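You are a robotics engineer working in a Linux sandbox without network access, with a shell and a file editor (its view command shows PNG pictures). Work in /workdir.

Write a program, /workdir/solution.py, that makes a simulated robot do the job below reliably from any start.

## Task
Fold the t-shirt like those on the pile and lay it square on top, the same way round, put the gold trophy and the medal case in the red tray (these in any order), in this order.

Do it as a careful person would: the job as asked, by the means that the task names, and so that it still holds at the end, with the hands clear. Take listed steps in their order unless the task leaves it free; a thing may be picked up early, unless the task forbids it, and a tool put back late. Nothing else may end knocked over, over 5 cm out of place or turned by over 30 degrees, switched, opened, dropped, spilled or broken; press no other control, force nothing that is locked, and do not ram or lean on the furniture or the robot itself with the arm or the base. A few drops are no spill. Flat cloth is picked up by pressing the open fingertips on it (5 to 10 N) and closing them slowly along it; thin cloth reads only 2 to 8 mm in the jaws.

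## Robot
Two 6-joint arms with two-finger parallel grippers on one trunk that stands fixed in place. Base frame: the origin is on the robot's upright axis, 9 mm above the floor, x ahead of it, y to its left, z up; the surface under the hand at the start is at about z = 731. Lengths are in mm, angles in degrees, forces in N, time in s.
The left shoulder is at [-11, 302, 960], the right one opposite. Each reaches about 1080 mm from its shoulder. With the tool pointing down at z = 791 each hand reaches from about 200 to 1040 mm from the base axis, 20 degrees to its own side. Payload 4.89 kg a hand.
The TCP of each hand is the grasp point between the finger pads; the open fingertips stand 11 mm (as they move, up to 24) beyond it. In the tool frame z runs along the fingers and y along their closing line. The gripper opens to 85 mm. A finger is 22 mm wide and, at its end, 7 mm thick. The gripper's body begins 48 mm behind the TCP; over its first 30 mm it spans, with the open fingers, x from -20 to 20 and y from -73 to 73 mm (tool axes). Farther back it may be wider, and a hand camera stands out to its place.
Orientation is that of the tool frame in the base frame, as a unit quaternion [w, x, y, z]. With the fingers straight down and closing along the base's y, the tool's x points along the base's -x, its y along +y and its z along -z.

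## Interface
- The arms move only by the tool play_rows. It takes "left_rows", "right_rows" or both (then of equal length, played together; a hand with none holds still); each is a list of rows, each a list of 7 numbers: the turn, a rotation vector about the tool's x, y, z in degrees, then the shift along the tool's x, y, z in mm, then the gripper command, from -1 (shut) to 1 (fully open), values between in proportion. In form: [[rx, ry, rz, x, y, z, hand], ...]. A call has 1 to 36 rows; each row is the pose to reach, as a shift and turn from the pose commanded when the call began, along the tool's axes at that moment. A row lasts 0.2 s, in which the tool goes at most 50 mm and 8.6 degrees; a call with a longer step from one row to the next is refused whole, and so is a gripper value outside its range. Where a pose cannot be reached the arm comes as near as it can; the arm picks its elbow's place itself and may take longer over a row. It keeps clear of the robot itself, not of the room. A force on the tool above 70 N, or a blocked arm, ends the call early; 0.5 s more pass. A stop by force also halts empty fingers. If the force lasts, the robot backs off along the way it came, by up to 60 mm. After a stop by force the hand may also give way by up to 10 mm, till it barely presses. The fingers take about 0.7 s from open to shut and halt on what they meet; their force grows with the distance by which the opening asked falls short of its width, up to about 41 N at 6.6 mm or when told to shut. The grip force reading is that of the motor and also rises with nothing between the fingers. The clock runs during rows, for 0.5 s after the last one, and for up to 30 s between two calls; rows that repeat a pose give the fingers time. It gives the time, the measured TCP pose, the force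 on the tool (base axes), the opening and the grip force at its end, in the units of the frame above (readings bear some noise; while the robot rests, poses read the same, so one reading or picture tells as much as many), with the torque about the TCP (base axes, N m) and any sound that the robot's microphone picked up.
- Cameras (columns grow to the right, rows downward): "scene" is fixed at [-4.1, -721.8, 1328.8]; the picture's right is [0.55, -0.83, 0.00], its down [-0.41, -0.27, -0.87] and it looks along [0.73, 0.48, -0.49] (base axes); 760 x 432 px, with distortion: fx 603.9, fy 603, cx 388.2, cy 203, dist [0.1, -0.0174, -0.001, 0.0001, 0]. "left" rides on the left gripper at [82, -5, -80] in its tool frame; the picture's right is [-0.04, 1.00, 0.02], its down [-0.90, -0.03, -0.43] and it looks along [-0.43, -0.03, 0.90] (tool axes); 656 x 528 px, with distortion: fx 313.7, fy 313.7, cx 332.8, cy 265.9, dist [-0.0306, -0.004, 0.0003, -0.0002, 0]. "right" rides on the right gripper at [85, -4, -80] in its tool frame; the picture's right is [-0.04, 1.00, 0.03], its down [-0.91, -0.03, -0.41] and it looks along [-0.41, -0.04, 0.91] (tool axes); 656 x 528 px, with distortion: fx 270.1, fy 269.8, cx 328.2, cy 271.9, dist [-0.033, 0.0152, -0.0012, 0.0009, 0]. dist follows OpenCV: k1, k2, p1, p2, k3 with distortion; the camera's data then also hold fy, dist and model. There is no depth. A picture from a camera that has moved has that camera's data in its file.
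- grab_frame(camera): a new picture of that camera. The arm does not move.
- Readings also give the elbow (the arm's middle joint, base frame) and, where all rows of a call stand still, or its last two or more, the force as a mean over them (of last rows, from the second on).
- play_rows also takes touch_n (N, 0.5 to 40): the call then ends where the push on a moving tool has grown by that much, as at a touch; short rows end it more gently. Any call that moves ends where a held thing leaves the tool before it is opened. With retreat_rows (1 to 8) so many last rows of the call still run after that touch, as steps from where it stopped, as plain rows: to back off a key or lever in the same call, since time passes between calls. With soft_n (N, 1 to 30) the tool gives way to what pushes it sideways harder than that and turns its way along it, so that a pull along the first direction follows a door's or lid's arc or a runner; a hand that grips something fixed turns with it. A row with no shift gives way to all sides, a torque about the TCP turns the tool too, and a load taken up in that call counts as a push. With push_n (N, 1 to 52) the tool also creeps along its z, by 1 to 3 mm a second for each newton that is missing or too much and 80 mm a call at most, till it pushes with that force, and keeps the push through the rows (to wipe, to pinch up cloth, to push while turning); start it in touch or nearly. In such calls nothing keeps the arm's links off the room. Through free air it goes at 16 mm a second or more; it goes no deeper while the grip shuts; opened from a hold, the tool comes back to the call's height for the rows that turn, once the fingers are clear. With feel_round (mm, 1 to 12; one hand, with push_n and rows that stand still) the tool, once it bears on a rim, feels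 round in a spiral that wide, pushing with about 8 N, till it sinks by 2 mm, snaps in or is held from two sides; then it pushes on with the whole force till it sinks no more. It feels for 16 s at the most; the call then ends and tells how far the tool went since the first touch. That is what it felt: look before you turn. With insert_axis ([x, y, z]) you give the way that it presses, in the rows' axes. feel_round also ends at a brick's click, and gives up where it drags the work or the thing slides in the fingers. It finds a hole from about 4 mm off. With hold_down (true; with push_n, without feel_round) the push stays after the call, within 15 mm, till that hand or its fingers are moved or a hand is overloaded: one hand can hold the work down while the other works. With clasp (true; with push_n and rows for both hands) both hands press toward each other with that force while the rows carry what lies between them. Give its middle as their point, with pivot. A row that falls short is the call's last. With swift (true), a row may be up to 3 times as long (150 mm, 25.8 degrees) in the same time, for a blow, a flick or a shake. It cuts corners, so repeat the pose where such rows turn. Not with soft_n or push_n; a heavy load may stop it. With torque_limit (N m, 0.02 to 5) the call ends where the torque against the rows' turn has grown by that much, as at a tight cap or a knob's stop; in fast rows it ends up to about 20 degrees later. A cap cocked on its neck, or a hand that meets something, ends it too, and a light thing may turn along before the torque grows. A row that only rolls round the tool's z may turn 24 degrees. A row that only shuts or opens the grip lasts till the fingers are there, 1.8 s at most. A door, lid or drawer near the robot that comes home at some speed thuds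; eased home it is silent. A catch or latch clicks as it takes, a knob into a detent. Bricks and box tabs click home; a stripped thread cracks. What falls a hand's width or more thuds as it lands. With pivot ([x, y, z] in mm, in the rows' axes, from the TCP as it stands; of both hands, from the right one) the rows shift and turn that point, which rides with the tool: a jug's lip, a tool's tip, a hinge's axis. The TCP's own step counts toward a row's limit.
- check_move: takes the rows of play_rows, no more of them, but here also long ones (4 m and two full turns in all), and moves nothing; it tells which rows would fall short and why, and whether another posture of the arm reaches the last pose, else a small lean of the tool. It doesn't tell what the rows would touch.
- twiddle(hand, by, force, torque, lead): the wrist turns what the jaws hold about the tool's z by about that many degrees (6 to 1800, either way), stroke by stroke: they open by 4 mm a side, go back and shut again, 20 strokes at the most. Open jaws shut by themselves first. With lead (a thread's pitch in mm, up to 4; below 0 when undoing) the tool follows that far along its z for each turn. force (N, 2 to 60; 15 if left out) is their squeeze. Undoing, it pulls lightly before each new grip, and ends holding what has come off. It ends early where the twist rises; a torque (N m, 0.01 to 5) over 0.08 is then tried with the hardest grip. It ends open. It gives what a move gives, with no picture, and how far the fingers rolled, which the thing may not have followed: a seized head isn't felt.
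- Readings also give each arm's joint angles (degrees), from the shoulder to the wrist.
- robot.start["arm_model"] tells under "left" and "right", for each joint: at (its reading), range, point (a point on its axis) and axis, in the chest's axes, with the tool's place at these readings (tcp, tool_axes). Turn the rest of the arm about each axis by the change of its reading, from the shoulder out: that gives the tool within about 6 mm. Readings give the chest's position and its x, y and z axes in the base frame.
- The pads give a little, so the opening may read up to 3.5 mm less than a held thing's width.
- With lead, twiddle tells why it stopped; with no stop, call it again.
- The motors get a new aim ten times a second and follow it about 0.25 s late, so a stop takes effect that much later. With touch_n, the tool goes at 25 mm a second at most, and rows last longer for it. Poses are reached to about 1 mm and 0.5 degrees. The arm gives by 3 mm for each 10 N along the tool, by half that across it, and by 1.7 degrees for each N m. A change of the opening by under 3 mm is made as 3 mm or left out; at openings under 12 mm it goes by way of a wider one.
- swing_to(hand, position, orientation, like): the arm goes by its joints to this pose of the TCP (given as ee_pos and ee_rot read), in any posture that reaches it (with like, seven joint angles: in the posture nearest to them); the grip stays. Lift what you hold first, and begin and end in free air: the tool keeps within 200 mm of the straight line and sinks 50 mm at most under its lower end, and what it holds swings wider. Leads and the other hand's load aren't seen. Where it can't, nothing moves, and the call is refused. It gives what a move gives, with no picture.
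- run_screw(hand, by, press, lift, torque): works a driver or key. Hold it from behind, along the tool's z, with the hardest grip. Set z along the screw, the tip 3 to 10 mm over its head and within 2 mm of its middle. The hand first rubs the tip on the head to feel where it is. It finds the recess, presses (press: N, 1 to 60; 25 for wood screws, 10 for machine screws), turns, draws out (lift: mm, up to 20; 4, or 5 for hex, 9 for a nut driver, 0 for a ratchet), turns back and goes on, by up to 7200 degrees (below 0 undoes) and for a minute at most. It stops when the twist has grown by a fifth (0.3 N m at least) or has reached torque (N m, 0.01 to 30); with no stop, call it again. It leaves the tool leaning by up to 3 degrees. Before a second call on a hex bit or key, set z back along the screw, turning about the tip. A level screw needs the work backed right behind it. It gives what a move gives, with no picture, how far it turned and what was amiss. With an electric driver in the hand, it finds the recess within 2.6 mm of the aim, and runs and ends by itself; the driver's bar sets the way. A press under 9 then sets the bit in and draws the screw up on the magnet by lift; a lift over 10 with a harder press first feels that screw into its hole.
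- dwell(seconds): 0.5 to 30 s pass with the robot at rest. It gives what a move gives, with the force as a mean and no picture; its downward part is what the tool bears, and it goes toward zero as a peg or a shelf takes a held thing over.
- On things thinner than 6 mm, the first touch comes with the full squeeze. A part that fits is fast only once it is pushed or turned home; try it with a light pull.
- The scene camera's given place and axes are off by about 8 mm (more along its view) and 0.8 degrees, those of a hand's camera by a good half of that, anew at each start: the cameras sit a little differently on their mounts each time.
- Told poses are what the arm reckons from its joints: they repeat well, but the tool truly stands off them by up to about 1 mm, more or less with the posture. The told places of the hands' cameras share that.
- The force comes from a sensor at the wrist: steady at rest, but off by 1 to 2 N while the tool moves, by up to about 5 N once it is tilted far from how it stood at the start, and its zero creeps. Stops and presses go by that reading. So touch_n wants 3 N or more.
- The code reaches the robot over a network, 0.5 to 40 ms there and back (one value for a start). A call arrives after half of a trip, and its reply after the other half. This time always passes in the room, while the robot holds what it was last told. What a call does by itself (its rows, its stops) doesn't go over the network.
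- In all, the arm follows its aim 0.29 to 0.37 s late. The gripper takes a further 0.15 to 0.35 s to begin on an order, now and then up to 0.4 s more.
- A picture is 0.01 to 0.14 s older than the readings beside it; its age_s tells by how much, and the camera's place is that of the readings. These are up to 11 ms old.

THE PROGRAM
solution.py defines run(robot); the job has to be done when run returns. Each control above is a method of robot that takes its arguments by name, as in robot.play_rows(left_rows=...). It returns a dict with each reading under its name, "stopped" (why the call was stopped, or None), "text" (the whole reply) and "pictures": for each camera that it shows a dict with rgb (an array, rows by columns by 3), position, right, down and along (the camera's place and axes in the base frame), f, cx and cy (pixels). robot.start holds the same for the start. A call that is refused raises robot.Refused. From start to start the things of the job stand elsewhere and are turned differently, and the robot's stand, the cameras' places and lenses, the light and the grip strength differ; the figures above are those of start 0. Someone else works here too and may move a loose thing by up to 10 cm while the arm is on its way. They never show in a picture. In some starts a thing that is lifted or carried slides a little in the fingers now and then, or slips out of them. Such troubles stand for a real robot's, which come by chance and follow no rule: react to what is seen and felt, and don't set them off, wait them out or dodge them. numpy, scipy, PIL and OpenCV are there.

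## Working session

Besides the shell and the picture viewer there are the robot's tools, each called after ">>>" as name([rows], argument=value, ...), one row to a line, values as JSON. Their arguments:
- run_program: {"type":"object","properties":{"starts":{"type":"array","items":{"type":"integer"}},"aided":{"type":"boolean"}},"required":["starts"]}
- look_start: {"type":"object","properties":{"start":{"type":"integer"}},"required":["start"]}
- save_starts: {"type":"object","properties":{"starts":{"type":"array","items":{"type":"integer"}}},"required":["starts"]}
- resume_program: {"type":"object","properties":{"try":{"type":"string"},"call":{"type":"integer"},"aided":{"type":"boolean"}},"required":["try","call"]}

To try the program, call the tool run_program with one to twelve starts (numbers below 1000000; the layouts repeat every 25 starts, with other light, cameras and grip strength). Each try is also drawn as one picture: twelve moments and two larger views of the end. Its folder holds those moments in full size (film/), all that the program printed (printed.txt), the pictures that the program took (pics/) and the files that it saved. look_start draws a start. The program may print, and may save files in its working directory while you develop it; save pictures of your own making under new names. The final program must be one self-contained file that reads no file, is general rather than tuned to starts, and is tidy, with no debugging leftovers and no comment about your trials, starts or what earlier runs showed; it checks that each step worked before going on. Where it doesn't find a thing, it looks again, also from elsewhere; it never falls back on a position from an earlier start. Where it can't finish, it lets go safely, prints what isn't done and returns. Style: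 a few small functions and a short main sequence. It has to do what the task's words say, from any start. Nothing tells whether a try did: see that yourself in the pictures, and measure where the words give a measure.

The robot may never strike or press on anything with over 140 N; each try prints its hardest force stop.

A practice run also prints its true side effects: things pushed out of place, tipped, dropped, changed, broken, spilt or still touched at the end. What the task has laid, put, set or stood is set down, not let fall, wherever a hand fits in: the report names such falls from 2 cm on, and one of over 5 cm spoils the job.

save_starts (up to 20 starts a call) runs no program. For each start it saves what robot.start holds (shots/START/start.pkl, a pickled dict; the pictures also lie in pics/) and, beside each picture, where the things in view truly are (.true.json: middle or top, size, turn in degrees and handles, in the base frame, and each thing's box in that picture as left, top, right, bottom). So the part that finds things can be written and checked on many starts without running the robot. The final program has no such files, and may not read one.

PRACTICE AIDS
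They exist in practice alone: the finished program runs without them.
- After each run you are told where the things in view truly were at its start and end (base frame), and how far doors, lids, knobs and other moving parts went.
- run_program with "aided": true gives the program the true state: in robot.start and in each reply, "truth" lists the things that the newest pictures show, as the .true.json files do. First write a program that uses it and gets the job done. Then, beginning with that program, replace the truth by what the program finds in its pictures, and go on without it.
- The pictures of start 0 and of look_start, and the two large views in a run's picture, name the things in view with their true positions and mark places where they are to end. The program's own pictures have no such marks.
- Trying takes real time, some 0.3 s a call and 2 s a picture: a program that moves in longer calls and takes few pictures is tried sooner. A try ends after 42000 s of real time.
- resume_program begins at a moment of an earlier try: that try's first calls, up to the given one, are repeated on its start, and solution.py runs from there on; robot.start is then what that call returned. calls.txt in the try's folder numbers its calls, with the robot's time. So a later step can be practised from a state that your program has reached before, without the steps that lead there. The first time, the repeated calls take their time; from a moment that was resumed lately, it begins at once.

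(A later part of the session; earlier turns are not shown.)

```bash
cd /workdir; for d in runs/007*; do echo $d; grep -E '^[^#]|!!' $d/log.txt | grep -v ^fix | cut -c1-250; done; dev/show.py 7 280 '007:L>13'
```

```text
runs/007_start1
pinned False
fit [ 0.1 -2.4] -0.5 0.989 0.61 worst [106.  254.4] 75
stroke left 92 -180.27908131168178
fit [-0.1 -2.1] -0.5 0.989 0.61 worst [106.  254.5] 75
stroke left 92 -179.93520078071708
fit [ 0.1 -2. ] -0.5 0.99 0.61 worst [106.1 254.6] 74
stroke left 92 -178.30324125622576
fit [-0.1 -1.9] -0.5 0.989 0.61 worst [106.  254.4] 74
runs/007_start10
pinned True
fit [ 2.  -2.9] 1.4 0.989 0.8 worst [-224.5 -162. ] 31
stroke right -169 -110
pin [110. -50.]
#17 t=30.2/125 l[645.4  13.4 797.9] F-0.7 o30.3 r[287.5 -78.6 796.2] F-0.2 o11.2 !! stopped in row 1 (right hand): the held thing left the tool; the commanded pose is now the measured one
fit [-18.4 -20.6] 0.2 0.954 0.46 worst [ 107.2 -243.4] 46
stroke right -40 -122.95995403283315
pin [-120.  -50.]
#24 t=43.3/195 l[392.4  15.9 797.7] F-0.7 o30.3 r[ 615.2 -209.1  797.4] F0.5 o11.6 !! stopped in row 1 (right hand): the held thing left the tool; the commanded pose is now the measured one
fit [  2.2 -65. ] 5.3 0.951 0.66 worst [-215.9 -144.4] 21
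stroke right -174 -110
pin [140. -40.]
fit [ -9.1 -64.8] 4.0 0.96 0.49 worst [ 104.4 -247.8] 16
runs/007_start13
pinned False
fit [-1.7  1.7] 0.5 0.992 0.64 worst [220.7 -50.2] 91
stroke left -7 -211.5370746467205
fit [54.8 -6.5] 0.1 0.992 0.82 worst [214.9 -59.8] 15
stroke left -6 -110
fit [54.1 -7.3] 0.1 0.991 0.85 worst [214.8 -59.8] 10
runs/007_start17
pinned True
fit [ 0.1 -2.2] -1.1 0.995 0.79 worst [ 108.1 -256.8] 104
stroke right -70 -238.46356384821317
pin [-30. 130.]
#17 t=30.8/145 l[590.1 147.8 803.6] F-0.5 o30.0 r[ 670.1 -272.4  801.2] F-1.1 o12.0 !! stopped in row 1 (left hand): the held thing left the tool; the commanded pose is now the measured one
fit [ 35.1 -76. ] -2.1 0.952 0.51 worst [106.1 244.4] 43
stroke left 42 -116.43262798566121
pin [-110.   50.]
fit [ 47.5 -49.9] -3.2 0.921 0.63 worst [ 19.5 187.3] 23
stroke left 172 -110
pin [140.   0.]
fit [ 44.2 -50.7] 0.2 0.909 0.47 worst [151.8 155.6] 54
runs/007_start18
pinned False
fit [3.3 0.2] -0.2 1.002 0.78 worst [-226.4  167.3] 109
stroke left 147 -247.63738332840592
#14 t=25.4/75 l[292.8 284.1 784. ] F-0.1 o1.9 !! left hand out of reach, approached as far as the arm can: row 11 (row 11: the arm would meet the robot's body; short by 8.0 mm and 0.0 degrees)
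fit [2.2 0. ] 0.1 1.004 0.99 worst [-196.7  167.9] 3
runs/007_start2
pinned True
fit [ 0.5 -0.8] -0.1 0.991 0.63 worst [220.8  51.7] 74
stroke left 7 -178.97462060666615
pin [-200.  -70.]
fit [ 10.4 -12.9] -2.7 0.905 0.57 worst [ 24.1 168.4] 11
runs/007_start20
pinned True
fit [3.1 0.5] 0.0 0.995 0.77 worst [-225.9 -163. ] 96
stroke right -154 -222.86849498445207
pin [140.  30.]
#17 t=30.2/146 l[728.8 -22.4 800.8] F0.0 o27.6 r[ 320.5 -151.9  795.8] F-0.4 o11.5 !! stopped in row 1 (right hand): the held thing left the tool; the commanded pose is now the measured one
fit [-80.  -50.1] -9.7 0.898 0.51 worst [199.6 -45.4] 13
stroke left -24 -110
pin [-170. -100.]
fit [-57.4 -59.3] -12.4 0.956 0.46 worst [-38.2 161. ] 19
stroke left 94 -110
pin [ -20. -120.]
fit [-57.1 -49.9] -12.6 0.952 0.67 worst [-216.1  -36. ] 6
runs/007_start3
pinned False
fit [1.1 0.9] 0.1 0.999 0.84 worst [111.4 256.6] 93
stroke left 80 -215.60389686761545
fit [1.1 0.9] 0.4 1.0 0.99 worst [111.5 256.8] 3
runs/007_start6
pinned True
fit [13.3 11. ] 3.1 0.984 0.63 worst [105.4 253.1] 21
stroke left 119 -110
pin [140. -30.]
#17 t=30.2/162 l[699.4 403.6 807.3] F-0.4 o11.6 r[767.9 113.  808. ] F0.2 o29.6 !! stopped in row 1 (left hand): the held thing left the tool; the commanded pose is now the measured one
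fit [12.1 14.6] 4.4 0.979 0.58 worst [104.9 251.8] 33
stroke left 112 -110
pin [140. -30.]
fit [12.  20.7] 5.4 0.983 0.76 worst [175.5 141. ] 19
stroke left 25 -110
pin [-80.   0.]
#31 t=56.9/307 l[795.9 309.9 807.5] F-0.2 o11.6 r[547.5 128.1 807.6] F-0.4 o30.0 !! stopped in row 1 (left hand): the held thing left the tool; the commanded pose is now the measured one
fit [42.6 50.7] -1.6 0.909 0.49 worst [ 19.3 184.9] 12
runs/007_start9
pinned False
fit [-0.1 -1.4] -0.7 1.001 0.82 worst [-226.2  167.1] 102
stroke left 140 -233.5418568345005
#14 t=24.1/66 l[284.4 265.6 774.3] F0.0 o2.8 !! left hand out of reach, approached as far as the arm can: row 7 (row 7: the arm would meet the robot's body; short by 7.0 mm and 0.0 degrees)
fit [-0.1 -0.8] -0.5 1.001 0.96 worst [-226.2  167.1] 13
31
```

View /workdir/v/m.jpg

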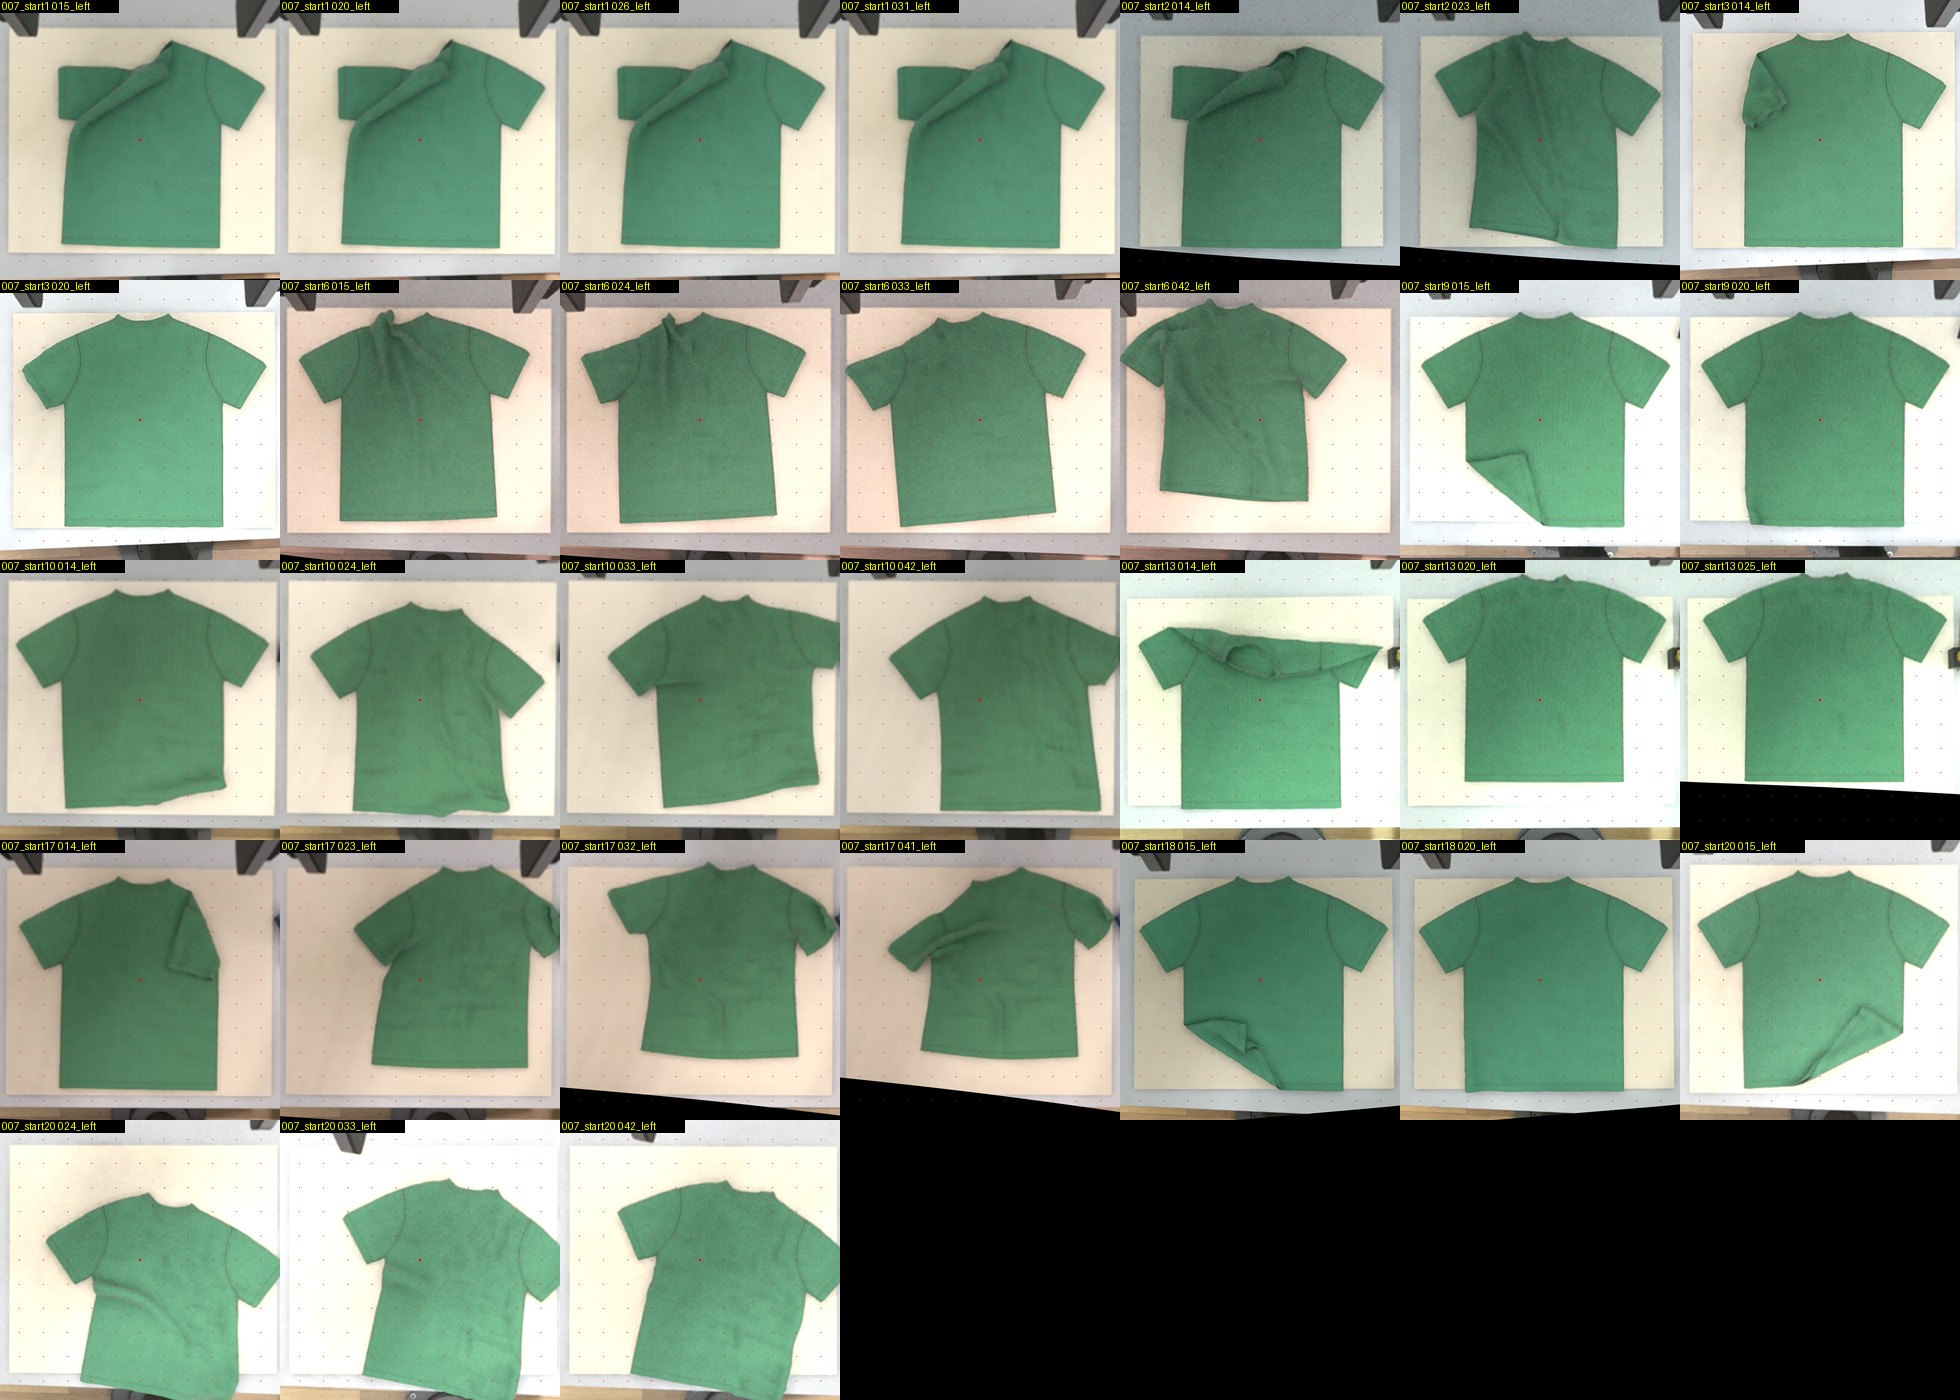

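```bash
cd /workdir/dev && ls && cat p_head.py p_motion.py p_vision.py p_shape.py
```

```text
e1.py
e2.py
e3.py
e4.py
e5.py
lib0.py
mont.py
o9.npy
p_head.py
p_motion.py
p_shape.py
p_vision.py
show.py
t_cal.py
truth.py
vis.py
x_common.py
x_log.py
"""Folds a t-shirt onto its pile, then puts a trophy and a medal case into a tray."""
from collections import namedtuple

import cv2
import numpy as np
from scipy.ndimage import gaussian_filter1d, map_coordinates
from scipy.optimize import least_squares
from scipy.spatial import cKDTree
from scipy.spatial.transform import Rotation as Rot

HANDS = ("left", "right")
OPEN = 85.0                      # the widest opening of the jaws
TIP = 24.0                       # how far the shut fingertips stand beyond the TCP
ARM = 800.0                      # the usable stretch of upper arm and forearm
WRIST = (133.0, 100.0, 242.0)    # the wrist's three links, out to the TCP
CLOTH = 3.0                      # the height of the flat shirt's outline over the board

# Half the outline of a spread t-shirt, from the hem's middle to the neck; x runs toward the neck.
HALF_SHIRT = np.array([(-227, 0), (-227, 167), (32, 169), (21, 204), (110, 259), (167, 171), (210, 69),
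                       (223, 52), (211, 24), (208, 0)], float)

# ---------------------------------------------------------------- moving

class Trouble(Exception):
    """A step that could not be done."""


Pose = namedtuple("Pose", "tip rot gap")    # the shut fingertips' place, the tool's turn, the opening


class Frame:
    """A level frame: an origin in the base frame and a turn about the upright."""

    def __init__(self, origin, yaw):
        self.origin, self.yaw = np.array(origin, float), yaw
        self.turn = Rot.from_euler("z", yaw, degrees=True)

    def point(self, x, y, z=0.0):
        return self.origin + self.turn.apply([x, y, z])

    def local(self, points):
        return (np.asarray(points)[..., :2] - self.origin[:2]) @ self.turn.as_matrix()[:2, :2]

    def moved(self, x, y, yaw=0.0, z=0.0):
        return Frame(self.point(x, y, z), self.yaw + yaw)

    def pose(self, x, y, z, gap, yaw=0.0, lean=(0.0, 0.0)):
        """Fingers down at this point; the wrist leans toward the level vector lean, in degrees."""
        tilt = Rot.from_rotvec([-lean[1], lean[0], 0], degrees=True)
        return Pose(self.point(x, y, z), self.turn * tilt * Rot.from_euler("yz", [180, yaw], degrees=True), gap)


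def tcp(pose):
    return pose.tip - pose.rot.apply([0, 0, TIP])


def between(a, b, share):
    turn = Rot.from_rotvec((a.rot.inv() * b.rot).as_rotvec() * share)
    return Pose(a.tip + (b.tip - a.tip) * share, a.rot * turn, a.gap + (b.gap - a.gap) * share)


def raised(pose, by):
    return pose._replace(tip=pose.tip + [0, 0, by])


class Rig:
    """The robot, driven by fingertip poses in the base frame."""

    def __init__(self, robot):
        self.robot, self.state = robot, robot.start
        self.gap = {hand: self.opening(hand) for hand in HANDS}
        self.fix = {hand: np.zeros(6) for hand in HANDS}
        self.base = {hand: np.add(robot.start["arm_model"][hand]["point"][0], robot.start["chest position"])
                     for hand in HANDS}

    def opening(self, hand):
        return self.state[hand + "_opening"]

    def pose(self, hand):
        rot = Rot.from_quat(np.roll(self.state[hand + "_ee_rot"], -1))
        return Pose(self.state[hand + "_ee_pos"] + rot.apply([0, 0, TIP]), rot, self.gap[hand])

    def picture(self, hand):
        return remounted(self.robot.grab_frame(camera=hand)["pictures"][hand], self.fix[hand])

    def overreach(self, hand, pose):
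        """By how much the upper arm and the forearm are too short for this pose."""
        along = pose.rot.apply([0, 0, 1])
        wrist = tcp(pose) - WRIST[2] * along - self.base[hand]
        offset = WRIST[0] * np.sign(self.base[hand][1])
        heading = np.arctan2(wrist[1], wrist[0]) + np.arcsin(np.clip(offset / np.hypot(*wrist[:2]), -1, 1))
        across = np.array([-np.sin(heading), np.cos(heading), 0])
        link = np.cross(along, across)
        return np.linalg.norm(wrist + offset * across - WRIST[1] * link / np.linalg.norm(link)) - ARM

    def in_reach(self, hand, pose, level=False):
        """The pose, leant toward the arm as far as its reach needs; with level, both fingertips stay level."""
        axis = np.cross([0, 0, 1], self.base[hand] - pose.tip)
        if level:
            closing = pose.rot.apply([0, 1, 0])
            axis = closing * np.sign(closing @ axis)
        for lean in range(0, 46):
            leant = pose._replace(rot=Rot.from_rotvec(axis / np.linalg.norm(axis) * lean, degrees=True) * pose.rot)
            if self.overreach(hand, leant) < 0:
                break
        return leant

    def rows(self, hand, poses):
        now = self.pose(hand)
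        back = now.rot.inv()
        return [np.r_[(back * p.rot).as_rotvec(degrees=True), back.apply(tcp(p) - tcp(now)),
                      np.clip(2 * p.gap / OPEN - 1, -1, 1)].tolist() for p in poses]

    def move(self, ways, step=46.0, **how):
        """Takes the hands through their poses together, a row or more for each. Tells why it stopped early."""
        paths = {hand: [self.pose(hand)] for hand in ways}
        for aims in zip(*ways.values()):
            legs = {hand: (paths[hand][-1], self.in_reach(hand, aim)) for hand, aim in zip(ways, aims)}
            count = 1 + int(max(max(np.linalg.norm(tcp(a) - tcp(b)) / step, np.linalg.norm(a.tip - b.tip) / step,
                                    np.degrees((a.rot.inv() * b.rot).magnitude()) / 8) for a, b in legs.values()))
            for hand, (a, b) in legs.items():
                paths[hand] += [between(a, b, (i + 1) / count) for i in range(count)]
        for first in range(1, len(paths[hand]), 36):
            rows = {hand + "_rows": self.rows(hand, path[first:first + 36]) for hand, path in paths.items()}
            self.state = self.robot.play_rows(**rows, **how)
            self.gap.update({hand: path[first:first + 36][-1].gap for hand, path in paths.items()})
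            if self.state["stopped"]:
                break
        return self.state["stopped"]

# ---------------------------------------------------------------- seeing

def camera_axes(pic):
    return np.stack([pic["right"], pic["down"], pic["along"]], 1)


def remounted(pic, fix):
    """The picture with its camera shifted (mm) and turned (degrees) along the camera's own axes."""
    axes = camera_axes(pic)
    right, down, along = (axes @ Rot.from_rotvec(fix[3:], degrees=True).as_matrix()).T
    return dict(pic, position=pic["position"] + axes @ fix[:3], right=right, down=down, along=along)


def to_pixels(pic, points):
    x, y, z = np.moveaxis((points - pic["position"]) @ camera_axes(pic), -1, 0)
    x, y = x / np.maximum(z, 1), y / np.maximum(z, 1)
    k1, k2, p1, p2, k3 = pic["dist"]
    r = np.minimum(x * x + y * y, 3.5)
    gain = 1 + r * (k1 + r * (k2 + r * k3))
    return np.stack([pic["cx"] + pic["f"] * (x * gain + 2 * p1 * x * y + p2 * (r + 2 * x * x)),
                     pic["cy"] + pic["fy"] * (y * gain + 2 * p2 * x * y + p1 * (r + 2 * y * y))], -1)


def to_rays(pic, pixels):
    lens = np.array([[pic["f"], 0, pic["cx"]], [0, pic["fy"], pic["cy"]], [0, 0, 1]])
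    flat = cv2.undistortPoints(np.array(pixels, float).reshape(-1, 1, 2), lens, np.array(pic["dist"]))
    return np.c_[flat[:, 0], np.ones(len(flat))] @ camera_axes(pic).T


def to_plane(pic, pixels, z):
    rays = to_rays(pic, pixels)
    reach = (z - pic["position"][2]) / np.minimum(rays[:, 2:], -0.05)
    return (pic["position"] + rays * reach)[:, :2]


def cloth_mask(pic):
    """The green cloth, at twice the picture's resolution."""
    rgb = cv2.resize(cv2.GaussianBlur(pic["rgb"].astype(np.float32), (0, 0), 0.8), None, fx=2, fy=2)
    some = rgb[::8, ::8].reshape(-1, 3)
    pale = some[some.min(1) >= np.percentile(some.min(1), 75)].mean(0) + 1
    r, g, b = np.moveaxis(rgb / pale, -1, 0)
    mask = (g - r > 0.17 * g + 0.02) & (g - b > 0.06 * g + 0.01)
    return cv2.morphologyEx(mask.astype(np.uint8), cv2.MORPH_OPEN, np.ones((3, 3), np.uint8))


def cloth_outlines(pic):
    """The outlines of the larger green patches, in pixels."""
    found = cv2.findContours(cloth_mask(pic), cv2.RETR_EXTERNAL, cv2.CHAIN_APPROX_NONE)[0]
    return [sharpened(pic, gaussian_filter1d(c[:, 0] / 2 - 0.25, 3, axis=0, mode="wrap")[::2])
            for c in found if cv2.contourArea(c) > 6000]


def sharpened(pic, outline):
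    """The outline, moved to where the picture's red rises most steeply from the cloth outward."""
    along = np.roll(outline, -2, 0) - np.roll(outline, 2, 0)
    out = along[:, ::-1] * [-1, 1] / (np.hypot(*along.T)[:, None] + 1e-9)
    steps = np.arange(-3, 3.1, 0.5)
    spots = outline[:, None] + out[:, None] * steps[:, None]
    red = map_coordinates(pic["rgb"][..., 0].astype(float), spots.T[::-1], order=1, mode="nearest").T
    rise = np.clip(np.gradient(red, axis=1), 0, None) ** 3 + 1
    return outline + out * gaussian_filter1d(rise @ steps / rise.sum(1), 1, mode="wrap")[:, None]


def nearest_outline(pic, z, point):
    """The outline (pixels) of the green patch that lies at this point of the plane, or close by."""
    def depth(outline):
        return cv2.pointPolygonTest(np.float32(to_plane(pic, outline, z)), tuple(map(float, point[:2])), True)
    return max((o for o in cloth_outlines(pic) if depth(o) > -150), key=depth, default=None)


def off_line(points, line):
    """The signed distances of points from a closed line that is given as dense points."""
    index = cKDTree(line).query(points)[1]
    along = line[(index + 2) % len(line)] - line[index - 2]
    gap = points - line[index]
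    return (gap[:, 0] * along[:, 1] - gap[:, 1] * along[:, 0]) / (np.hypot(*along.T) + 1e-9)


def calibrate(views, z, doubt):
    """The board's height and the cameras' mounting errors that make all views of the shirt agree."""
    def unpack(v):
        return z + v[12], {"left": v[:6], "right": v[6:12]}

    def misfit(v, slack):
        height, fixes = unpack(v)
        lines = [to_plane(remounted(pic, fixes[hand]), outline, height + CLOTH) for hand, pic, outline in views]
        gaps = np.concatenate([off_line(line[keep][::4], lines[0]) for line, keep in zip(lines[1:], clear[1:])])
        return np.r_[0.5 * gaps / np.sqrt(1 + (gaps / slack) ** 2), v / ([3, 3, 6, .3, .3, .3] * 2 + [doubt])]

    clear = [in_clear_view(pic, outline) for _, pic, outline in views]
    v = np.zeros(13)
    for slack in (10, 3, 1.2):
        v = least_squares(misfit, v, args=(slack,), x_scale="jac", max_nfev=15).x
    return unpack(v)


def in_clear_view(pic, pixels):
    """Which pixels lie neither at the picture's rim nor at something black, such as a finger."""
    black = cv2.blur(pic["rgb"].max(2), (3, 3)) < 0.4 * np.percentile(pic["rgb"], 85)
    black = cv2.erode(np.uint8(black & (cloth_mask(pic)[::2, ::2] == 0)), np.ones((3, 3), np.uint8))
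    black[[0, -1]] = black[:, [0, -1]] = 1
    column, row = np.clip(pixels, 0, np.array(black.shape[::-1]) - 1).astype(int).T
    return cv2.dilate(black, np.ones((11, 11), np.uint8))[row, column] == 0

# ---------------------------------------------------------------- the shirt's shape

def dense(corners, spacing=3.0):
    """Evenly spaced points along a closed line."""
    ring = np.r_[corners, corners[:1]]
    run = np.r_[0, np.cumsum(np.hypot(*np.diff(ring, axis=0).T))]
    return np.stack([np.interp(np.arange(0, run[-1], spacing), run, c) for c in ring.T], 1)


SHIRT = dense(np.r_[HALF_SHIRT, HALF_SHIRT[-2:0:-1] * [1, -1]], 6.0)


def fit_shirt(outline, guesses, pattern=SHIRT):
    """The frame and scale that lay most of the pattern on the outline, and each pattern point's miss."""
    tree = cKDTree(dense(outline, 1.0))

    def misses(v):
        return tree.query(v[:2] + pattern * v[3] @ Frame([0, 0, 0], v[2]).turn.as_matrix()[:2, :2].T)[0]

    def settle(guess):
        v = np.r_[guess.origin[:2], guess.yaw, 1.0]
        for slack in (20, 6, 3):
            v = least_squares(lambda v: np.r_[misses(v), np.full(40, (v[3] - 1) * 10 * slack)], v, loss="cauchy",
                              f_scale=slack, x_scale=[1, 1, 0.3, 0.005], max_nfev=20).x
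        return v

    v = max(map(settle, guesses), key=lambda v: np.mean(misses(v) < 4))
    return Frame([*v[:2], guesses[0].origin[2]], v[2]), v[3], misses(v)


def fit_box(outline, guess):
    """The middle frame and the half sizes of a roughly oblong outline, turned about as guess is."""
    points = dense(outline)
    chords = np.roll(points, -12, 0) - points
    angles, yaw = np.degrees(np.arctan2(chords[:, 1], chords[:, 0])), guess.yaw
    yaw += np.degrees(np.angle(np.exp(4j * np.radians(angles - yaw)).sum())) / 4
    for slack in (12, 8, 8):
        off = (angles - yaw + 45) % 90 - 45
        yaw += np.average(off, weights=np.exp(-(off / slack) ** 2))
    frame = Frame([*points.mean(0), guess.origin[2]], yaw)
    x, y = frame.local(points).T
    sides = y[abs(x) < 0.35 * np.ptp(x)]
    left, right = np.median(sides[sides > 0]), np.median(sides[sides < 0])
    return frame.moved((x.max() + x.min()) / 2, (left + right) / 2), np.array([np.ptp(x), left - right]) / 2
```

```bash
cd /workdir/dev && cat x_common.py x_log.py e4.py e5.py show.py mont.py vis.py truth.py
```

```text
def viewpoint(frame, height, yaw=0.0, lean=8.0):
    return frame.moved(0, 0, yaw).pose(70 - (height + 114) * np.tan(np.radians(16 - lean)), 0, height, OPEN, 0, (lean, 0))

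def pinch(rig, grips, gap=46.0, z=6.0, force=7.0):
    """grips: hand -> (Frame at the inner finger, x outward; tool yaw in it)"""
    ready = {h: rig.in_reach(h, f.pose(gap / 2, 0, z, gap, yaw), level=True) for h, (f, yaw) in grips.items()}
    rig.move({h: [raised(p, 90), raised(p, 15), p] for h, p in ready.items()})
    shut = np.clip((np.arange(12) - 3) / 6, 0, 1)
    rig.move({h: [Pose(rig.pose(h).tip - grips[h][0].turn.apply([u * gap / 2, 0, 0]), p.rot, gap * (1 - u)) for u in shut]
              for h, p in ready.items()}, push_n=force)

def let_go(frame, x, z, yaw, lean, gap=22.0):
    way = np.sign(lean)
    return ([frame.pose(x, 0, z + 3, gap, yaw, (lean, 0))] * 3 +
            [frame.pose(x + way * k, 0, z + 3 + dz, gap, yaw, (lean, 0)) for k, dz in ((12, 5), (22, 16), (30, 40), (32, 80))])

def fold_over(rig, grips, spans, z, lean=35.0, high=0.7, n=14):
    ways = {}
    for h, (f, yaw) in grips.items():
        u = np.arange(1, n + 1) / n
        w = 0.75 * (1 - np.cos(np.pi * u)) / 2 + 0.25 * u
        ways[h] = [f.pose(-spans[h] * b, 0, high * spans[h] / 2 * np.sin(np.pi * a) + 2 + (z - 2) * a, 0, yaw, (-lean * a, 0)) for a, b in zip(u, w)]
        ways[h] += let_go(f, -spans[h], z, yaw, -lean)
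    rig.move(ways)

def lookat(rig, W, F, z=CLOTH, height=400):
    ways = {'left': [raised(rig.pose('left'), 60), viewpoint(F, height)], 'right': [raised(rig.pose('right'), 60), viewpoint(W.moved(-130, -444), 260, 0, 12)]}
    for h in HANDS:
        if rig.pose(h).tip[2] > W.origin[2] + 200: ways[h][0] = rig.pose(h)
        ways[h].append(ways[h][-1])
    rig.move(ways)
    pic = rig.picture('left')
    return to_plane(pic, nearest_outline(pic, F.origin[2], F.origin), F.origin[2] + z)

def setup(rig, robot):
    t = [t for t in robot.start['truth'] if t['name'] == 'cream folding board'][0]
    F = Frame([*t['centre'][:2], t['foot_top_z'][1]], t['yaw'] + 90)
    views = []
    def shot(h):
        p = rig.picture(h); views.append((h, p, nearest_outline(p, F.origin[2], F.origin)))
    rig.move({'left': [viewpoint(F, 416)] * 2}); shot('left')
    rig.move({'left': [viewpoint(F, 376, -80)] * 2}); shot('left')
    rig.move({'left': [viewpoint(F.moved(-50, 120), 266, 60)] * 2}); shot('left')
    rig.move({'left': [viewpoint(F.moved(-100, 350), 300)] * 2, 'right': [viewpoint(F.moved(-40, -60), 356, 60, 0)] * 2}); shot('right')
    rig.move({'right': [viewpoint(F.moved(-60, -200), 296, -10, 4)] * 2}); shot('right')
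    _, rig.fix = calibrate(views, F.origin[2], 0.05)
    print('fix', rig.fix)
    return F

class Logged:
    def __init__(s, robot):
        import sys, time
        sys.stdout = open('log.txt', 'w', buffering=1); np.set_printoptions(precision=1, suppress=True, linewidth=200)
        s.r, s.start, s.Refused, s.n, s.t0, s.time = robot, robot.start, robot.Refused, 0, time.time(), time.time
    def __getattr__(s, name):
        def call(**kw):
            l = getattr(s.r, name)(**kw); s.n += 1
            if name in ('grab_frame', 'check_move'):
                t = [t for t in l.get('truth', []) if t['name'] == 'green t-shirt']
                print(f'#{s.n}', name, kw.get('camera', l['text']), *([t[0]['top_z'], np.array(t[0]['own_corners'], int).tolist()] if t and name == 'grab_frame' else []))
            else:
                odd = [x for x in l['text'].split('\n') if x.split(':')[0].split(' ')[0] not in ('clock', 'chest') and not x.startswith(('left_', 'right_', 'left joints', 'right joints'))]
                print(f"#{s.n} t={l['clock']:.1f}/{s.time()-s.t0:.0f}", *[f'{k}={v}' for k, v in kw.items() if 'rows' not in k],
                      *[f"{h[0]}{np.array(l[h+'_ee_pos'])} F{l[h+'_wrist_force'][2]} o{l[h+'_opening']}" for h in HANDS if h + '_rows' in kw or kw.get('hand') == h], *['!! ' + x for x in odd])
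            return l
        return call
_run = run
def run(robot): _run(Logged(robot))

def carry(rig, grips, src, dst, L, z, flip, lean=25):
    """src: frame at the held edge's middle, x outward; dst: same at the end. """
    ways = {}
    for h, (f, yaw) in grips.items():
        y = src.local(f.origin)[1]; H = L + 12
        P = [src.pose(-0.6 * L * (1 - np.cos(a)), y, H * np.sin(a), 0, yaw) for a in np.pi / 2 * (np.arange(1, 11) / 10) ** 1.3]
        a = src.moved(-0.6 * L, 0); b = dst.moved(-L - 30, 0, 180 * flip)
        dyaw = (b.yaw - a.yaw + 180) % 360 - 180
        top = dst.origin[2] + L - 8 - src.origin[2]
        for u in np.arange(1, 17) / 16:
            w = (1 - np.cos(np.pi * u)) / 2
            o = a.origin + (b.origin - a.origin) * w; o[2] = src.origin[2]
            P.append(Frame(o, a.yaw + dyaw * w).pose(0, y, H + (top - H) * u + 55 * np.sin(np.pi * u) ** .6, 0, yaw))
        g = dst.moved(0, -y if flip else y); yaw2 = yaw + 180 * flip
        P += [g.pose(-L - 15, 0, L - 8, 0, yaw2), g.pose(-L + 5, 0, L - 9, 0, yaw2)]
        for u in np.arange(0, 13) / 12:
            P.append(g.pose((-L + 30) * (1 - .5 * u - .5 * np.sin(np.pi / 2 * u)), 0, z + (L - 12 - z) * (.5 * (1 - u) + .5 * np.cos(np.pi / 2 * u)), 0, yaw2, (lean * u, 0)))
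        ways[h] = P + let_go(g, 0, z, yaw2, lean)
    rig.move({h: w[:26] for h, w in ways.items()})
    rig.robot.grab_frame(camera='scene')
    rig.move({h: w[26:] for h, w in ways.items()})

def edge_grips(E, half, camera_out=True):
    left = 1 if E.turn.apply([0, 1, 0]) @ [0.3, 1, 0] > 0 else -1
    return {'left': (E.moved(0, left * half), -90 * left), 'right': (E.moved(0, -left * half), 90 * left)}

def run(robot):
    rig = Rig(robot); W = F = setup(rig, robot)
    V = {506: 'B1c', 551: 'B0s', 638: 'A2c', 667: 'A1f'}[round(W.origin[0])]; print(V)
    for s in (-1, 1):
        F, k, miss = fit_shirt(lookat(rig, W, F), [F], SHIRT if s < 0 else SHIRT[SHIRT[:, 1] > -55]); print('fit', W.local(F.origin), F.yaw - W.yaw, k, np.mean(miss < 4))
        if s < 0:
            pic = rig.picture('right'); G = W.moved(-130, -444, 0, 41)
            pile, ph = fit_box(to_plane(pic, nearest_outline(pic, G.origin[2], G.origin), G.origin[2] - 10), G); print('pile', pile.origin, pile.yaw, ph * 2)
        grips = {'left': (F.moved(108, s * 226, s * 90), -s * 90), 'right': (F.moved(-203, s * 139, s * 90), -s * 90)}
        pinch(rig, grips)
        fold_over(rig, grips, {'left': 2 * (226 - 92) - 5, 'right': 2 * (139 - 92) - 5}, 12 if s < 0 else 15)
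    S, half = fit_box(lookat(rig, W, F, 6), F); print('strip', W.local(S.origin), S.yaw - W.yaw, half * 2)
    if V[0] == 'A':
        grips = edge_grips(S.moved(half[0] - 48, 0), 72); span = 2 * half[0] - 96 + 8
    else:
        grips = edge_grips(S.moved(-half[0] + 32, 0, 180), 72); span = 2 * half[0] - 64 - 30
    pinch(rig, grips, gap=50, z=10)
    fold_over(rig, grips, dict.fromkeys(HANDS, span), 22, n=18)
    P = S.moved(-110, 0, 180) if V[0] == 'A' else S.moved(110, 0)
    P, half = fit_box(lookat(rig, W, Frame(P.origin, W.yaw), 12, 280), P); print('pack', W.local(P.origin), P.yaw - W.yaw, half * 2)
    robot.grab_frame(camera='scene')
    if V[1] == '1':
        C = Frame(P.origin, P.yaw if V[0] == 'B' else P.yaw - 180)
        rig.move({'left': [C.pose(0, 0, 100, 85, 70), C.pose(0, 0, 15, 85, 70)]})
        rig.move({'left': [rig.pose('left')] * 7}, push_n=3)
        z = rig.pose('left').tip[2] - C.origin[2]
        rig.move({'left': [C.pose(0, 0, z, 85, a) for a in (-20, -110)]}, push_n=3)
        rig.move({'left': [raised(rig.pose('left'), 60)]}, step=20)
    if V[1] == '2':
        C = Frame(P.origin, P.yaw if V[0] == 'B' else P.yaw - 180)
        two = lambda a, z: {'left': C.moved(0, 0, a).pose(0, 72, z['left'], 85, -90), 'right': C.moved(0, 0, a).pose(0, -72, z['right'], 85, 90)}
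        go = lambda L, **k: rig.move({h: [p[h] for p in L] for h in HANDS}, **k)
        go([two(0, dict.fromkeys(HANDS, 150)), two(45, dict.fromkeys(HANDS, 130)), two(90, dict.fromkeys(HANDS, 100)), two(90, dict.fromkeys(HANDS, 15))])
        rig.move({h: [rig.pose(h)] * 7 for h in HANDS}, push_n=3)
        z = {h: rig.pose(h).tip[2] - C.origin[2] for h in HANDS}
        go([two(a, z) for a in np.linspace(90, -90, 25)[1:]], push_n=3)
        rig.move({h: [raised(rig.pose(h), 60)] for h in HANDS}, step=20)
    if V[1] != '0':
        P, half = fit_box(lookat(rig, W, Frame(P.origin, W.yaw), 12, 280), P.moved(0, 0, 180)); print('pack', W.local(P.origin), P.yaw - W.yaw, half * 2)
    if V[2] == 'c':
        E = P.moved(half[0] - 50, 0); grips = edge_grips(E, 72); D = pile.moved(half[0] - 50, 0); L = 2 * half[0] - 50
    elif V[2] == 'f':
        E = P.moved(-half[0] + 30, 0, 180); grips = edge_grips(E, 72); D = pile.moved(-half[0] + 30, 0, 180); L = 2 * half[0] - 30
    else:
        E = P.moved(-14, half[1] - 30, 90); grips = edge_grips(E, 76); D = pile.moved(-14, -half[1] + 30, -90); L = 2 * half[1] - 30
    pinch(rig, grips, gap=56, z=16)
    carry(rig, grips, E, D, L, 12, V[0] == 'B')
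    rig.move({'left': [raised(rig.pose('left'), 60), viewpoint(W, 300)], 'right': [raised(rig.pose('right'), 60), viewpoint(pile, 220, 0, 15)]})
    rig.picture('right'); robot.grab_frame(camera='scene')

def run(robot):
    rig = Rig(robot); W = F = setup(rig, robot)
    pinned = round(W.origin[0]) in (584, 645, 601, 695, 614, 537); print('pinned', pinned)
    for it in range(4):
        o = lookat(rig, W, F)
        F, k, miss = fit_shirt(o, [F, F.moved(0, 0, 8), F.moved(0, 0, -8)]); o = F.local(o)
        out = np.array([-cv2.pointPolygonTest(np.float32(o), tuple(p), True) for p in SHIRT * k])
        q = SHIRT[out.argmax()] * k; d = out.max()
        print('fit', W.local(F.origin), round(F.yaw - W.yaw, 1), round(k, 3), np.mean(miss < 4).round(2), 'worst', q, round(d))
        if d < 13 or it == 3: break
        near = (np.hypot(*(SHIRT - q).T) < 120) & (out > d / 2)
        u = (SHIRT[near] - o[cKDTree(o).query(SHIRT[near])[1]]).sum(0); u /= np.hypot(*u)
        ang = np.degrees(np.arctan2(u[1], u[0])); S = F.moved(*q, ang)
        hand, other = ('left', 'right') if q[1] > -70 else ('right', 'left')
        yaw = min((90, -90, 270, -270), key=lambda y: abs(ang + y - (-30 if hand == 'left' else 20)))
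        x0 = -max(2 * d + 30, 110); print('stroke', hand, round(ang), x0)
        if pinned:
            st = q + u * x0; side = 1 if other == 'left' else -1
            C = [np.array([x, y], float) for x in range(-200, 150, 10) for y in range(-220, 221, 10)]
            C = [c for c in C if cv2.pointPolygonTest(np.float32(o), tuple(c), True) > 25 and np.hypot(*(c - st)) > 170 and (c - st)[1] * side > 90]
            c = max(C, key=lambda c: (st - c) @ u / np.hypot(*(c - st)) - 0.0003 * np.hypot(*(c - st))); print('pin', c)
            pin = F.pose(*c, 8, 30, 0, (0, 0))
            a = S.pose(x0, 0, 9, 12, yaw, (10, 0))
            if rig.move({other: [raised(pin, 80), raised(pin, 15), pin], hand: [raised(a, 80), raised(a, 15), a]}): break
            rig.move({other: [rig.pose(other)] * 4}, push_n=9, hold_down=True)
            rig.move({hand: [rig.pose(hand)] * 3}, push_n=2.5)
            z = rig.pose(hand).tip[2] - F.origin[2]
            rig.move({hand: [S.pose(15, 0, z, 12, yaw, (10, 0))]}, step=18, push_n=2.5)
            rig.move({h: [raised(rig.pose(h), 40)] for h in HANDS})
        else:
            a = S.pose(x0, 0, 7, 3, yaw)
            rig.move({hand: [raised(a, 80), raised(a, 15), raised(a, 4), a], other: [viewpoint(W.moved(-130, 350 if other == 'left' else -444), 260, 0, 12)] * 4})
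            rig.move({hand: [S.pose(15, 0, 6, 3, yaw), S.pose(30, 0, 30, 3, yaw)]}, step=25)
#!/usr/bin/env python3
"""show.py cols width run[:pic,pic] ... : top views of the overview pictures of runs"""
import sys,re; sys.path.insert(0,'/workdir/dev')
from vis import *; from truth import truth
out=[]
for a in sys.argv[3:]:
    run,_,sel=a.partition(':')
    for d in sorted(glob.glob(f'/workdir/runs/{run}' + ('' if '_' in run else '_*')),key=lambda d:int(re.search(r'start(\d+)',d)[1])):
        T=truth(int(re.search(r'start(\d+)',d)[1])%25); g=lambda n:max([t for t in T if t['name']==n],key=lambda t:t['centre'][2])
        b=g('cream folding board'); pl=g('folded green t-shirt')
        for f in sorted(glob.glob(d+'/pics/*.png')):
            n=os.path.basename(f)[:-4]; p=load(f); tag=os.path.basename(d)+' '+n
            m=re.search(r'>(\d+)',sel)
            if int(n[:3])<=(int(m[1]) if m else 0): continue
            high=p['position'][2]>1000
            if 'L' in sel and 'left' in n and high: out.append((tag,top(p,b['centre'],b['yaw']+90,b['centre'][2]+8,290,.8)))
            elif 'R' in sel and 'right' in n and high: out.append((tag,top(p,pl['centre'],pl['yaw']+90,pl['centre'][2]+20,170,.5)))
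            elif ('S' in sel and 'scene' in n) or ('c' in sel and not high) or n[:3] in sel.split(','): out.append((tag,p['rgb']))
mont(out,'/workdir/v/m.jpg',int(sys.argv[1]),int(sys.argv[2])); print(len(out))
#!/usr/bin/env python3
import sys
from PIL import Image, ImageDraw
def mont(files,out,cols=3,w=656):
    ims=[Image.open(f).convert('RGB') if isinstance(f,str) else Image.fromarray(f[1]) for f in files]
    ims=[i.resize((w,int(i.height*w/i.width)),Image.LANCZOS) for i in ims]
    rows=[ims[i:i+cols] for i in range(0,len(ims),cols)]
    hs=[max(i.height for i in r) for r in rows]
    M=Image.new('RGB',(w*min(cols,len(ims)),sum(hs))); d=ImageDraw.Draw(M)
    for k,(i,f) in enumerate(zip(ims,files)):
        xy=((k%cols)*w,sum(hs[:k//cols])); M.paste(i,xy)
        t='/'.join(f.split('/')[-3::2]) if isinstance(f,str) else f[0]
        d.rectangle([xy,(xy[0]+6*len(t)+4,xy[1]+12)],fill=0); d.text((xy[0]+2,xy[1]),t,fill=(255,255,0))
    M.save(out,quality=90)
if __name__=='__main__':
    mont(sys.argv[3:],'/workdir/v/m.jpg',int(sys.argv[1]),int(sys.argv[2]))
import json,glob,os,numpy as np,cv2
from PIL import Image
from mont import mont
def load(f):
    f=f.replace('.png','').replace('.json','')
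    p=json.load(open(f+'.json'))
    for k in ('position','right','down','along','dist'): p[k]=np.array(p[k],float)
    p['rgb']=np.array(Image.open(f+'.png').convert('RGB')); return p
def project(pic,P):
    P=np.asarray(P,float); d=P-pic['position']
    z=np.maximum(d@pic['along'],1e-3); x=(d@pic['right'])/z; y=(d@pic['down'])/z
    k1,k2,p1,p2,k3=pic['dist']; r2=np.minimum(x*x+y*y,4); g=1+k1*r2+k2*r2*r2+k3*r2**3
    return np.stack([pic['cx']+pic['f']*(x*g+2*p1*x*y+p2*(r2+2*x*x)),pic['cy']+pic['fy']*(y*g+p1*(r2+2*y*y)+2*p2*x*y)],-1)
def top(pic,c,yaw,z,half=300,res=1.,grid=50):
    """image: up = +x, left = +y"""
    t=np.arange(half,-half,-res); X,Y=np.meshgrid(t,t,indexing='ij'); a=np.radians(yaw)
    P=np.stack([c[0]+X*np.cos(a)-Y*np.sin(a),c[1]+X*np.sin(a)+Y*np.cos(a),np.full_like(X,z)],-1)
    uv=project(pic,P).astype(np.float32)
    im=cv2.remap(pic['rgb'],uv[...,0],uv[...,1],cv2.INTER_CUBIC)
    im=(255*np.clip(im/255*1.25,0,1)**0.8).astype(np.uint8)
    if grid:
        for x in range(-(half//grid)*grid,half,grid):
            for y in range(-(half//grid)*grid,half,grid):
                cv2.circle(im,(int((half-y)/res),int((half-x)/res)),3 if x==0 and y==0 else 1,(255,0,0),-1)
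    return im
import json,pickle,numpy as np
def truth(s):
    T={}
    for c in ('scene','left','right'):
        for t in json.load(open(f'/workdir/shots/{s}/pics/000_{c}.true.json'))['things']:
            k=(t['name'],tuple(t.get('centre',t.get('top',[]))))
            t=dict(t); t.pop('box',None)
            T[k]=t
    return list(T.values())
def start(s): return pickle.load(open(f'/workdir/shots/{s}/start.pkl','rb'))
```

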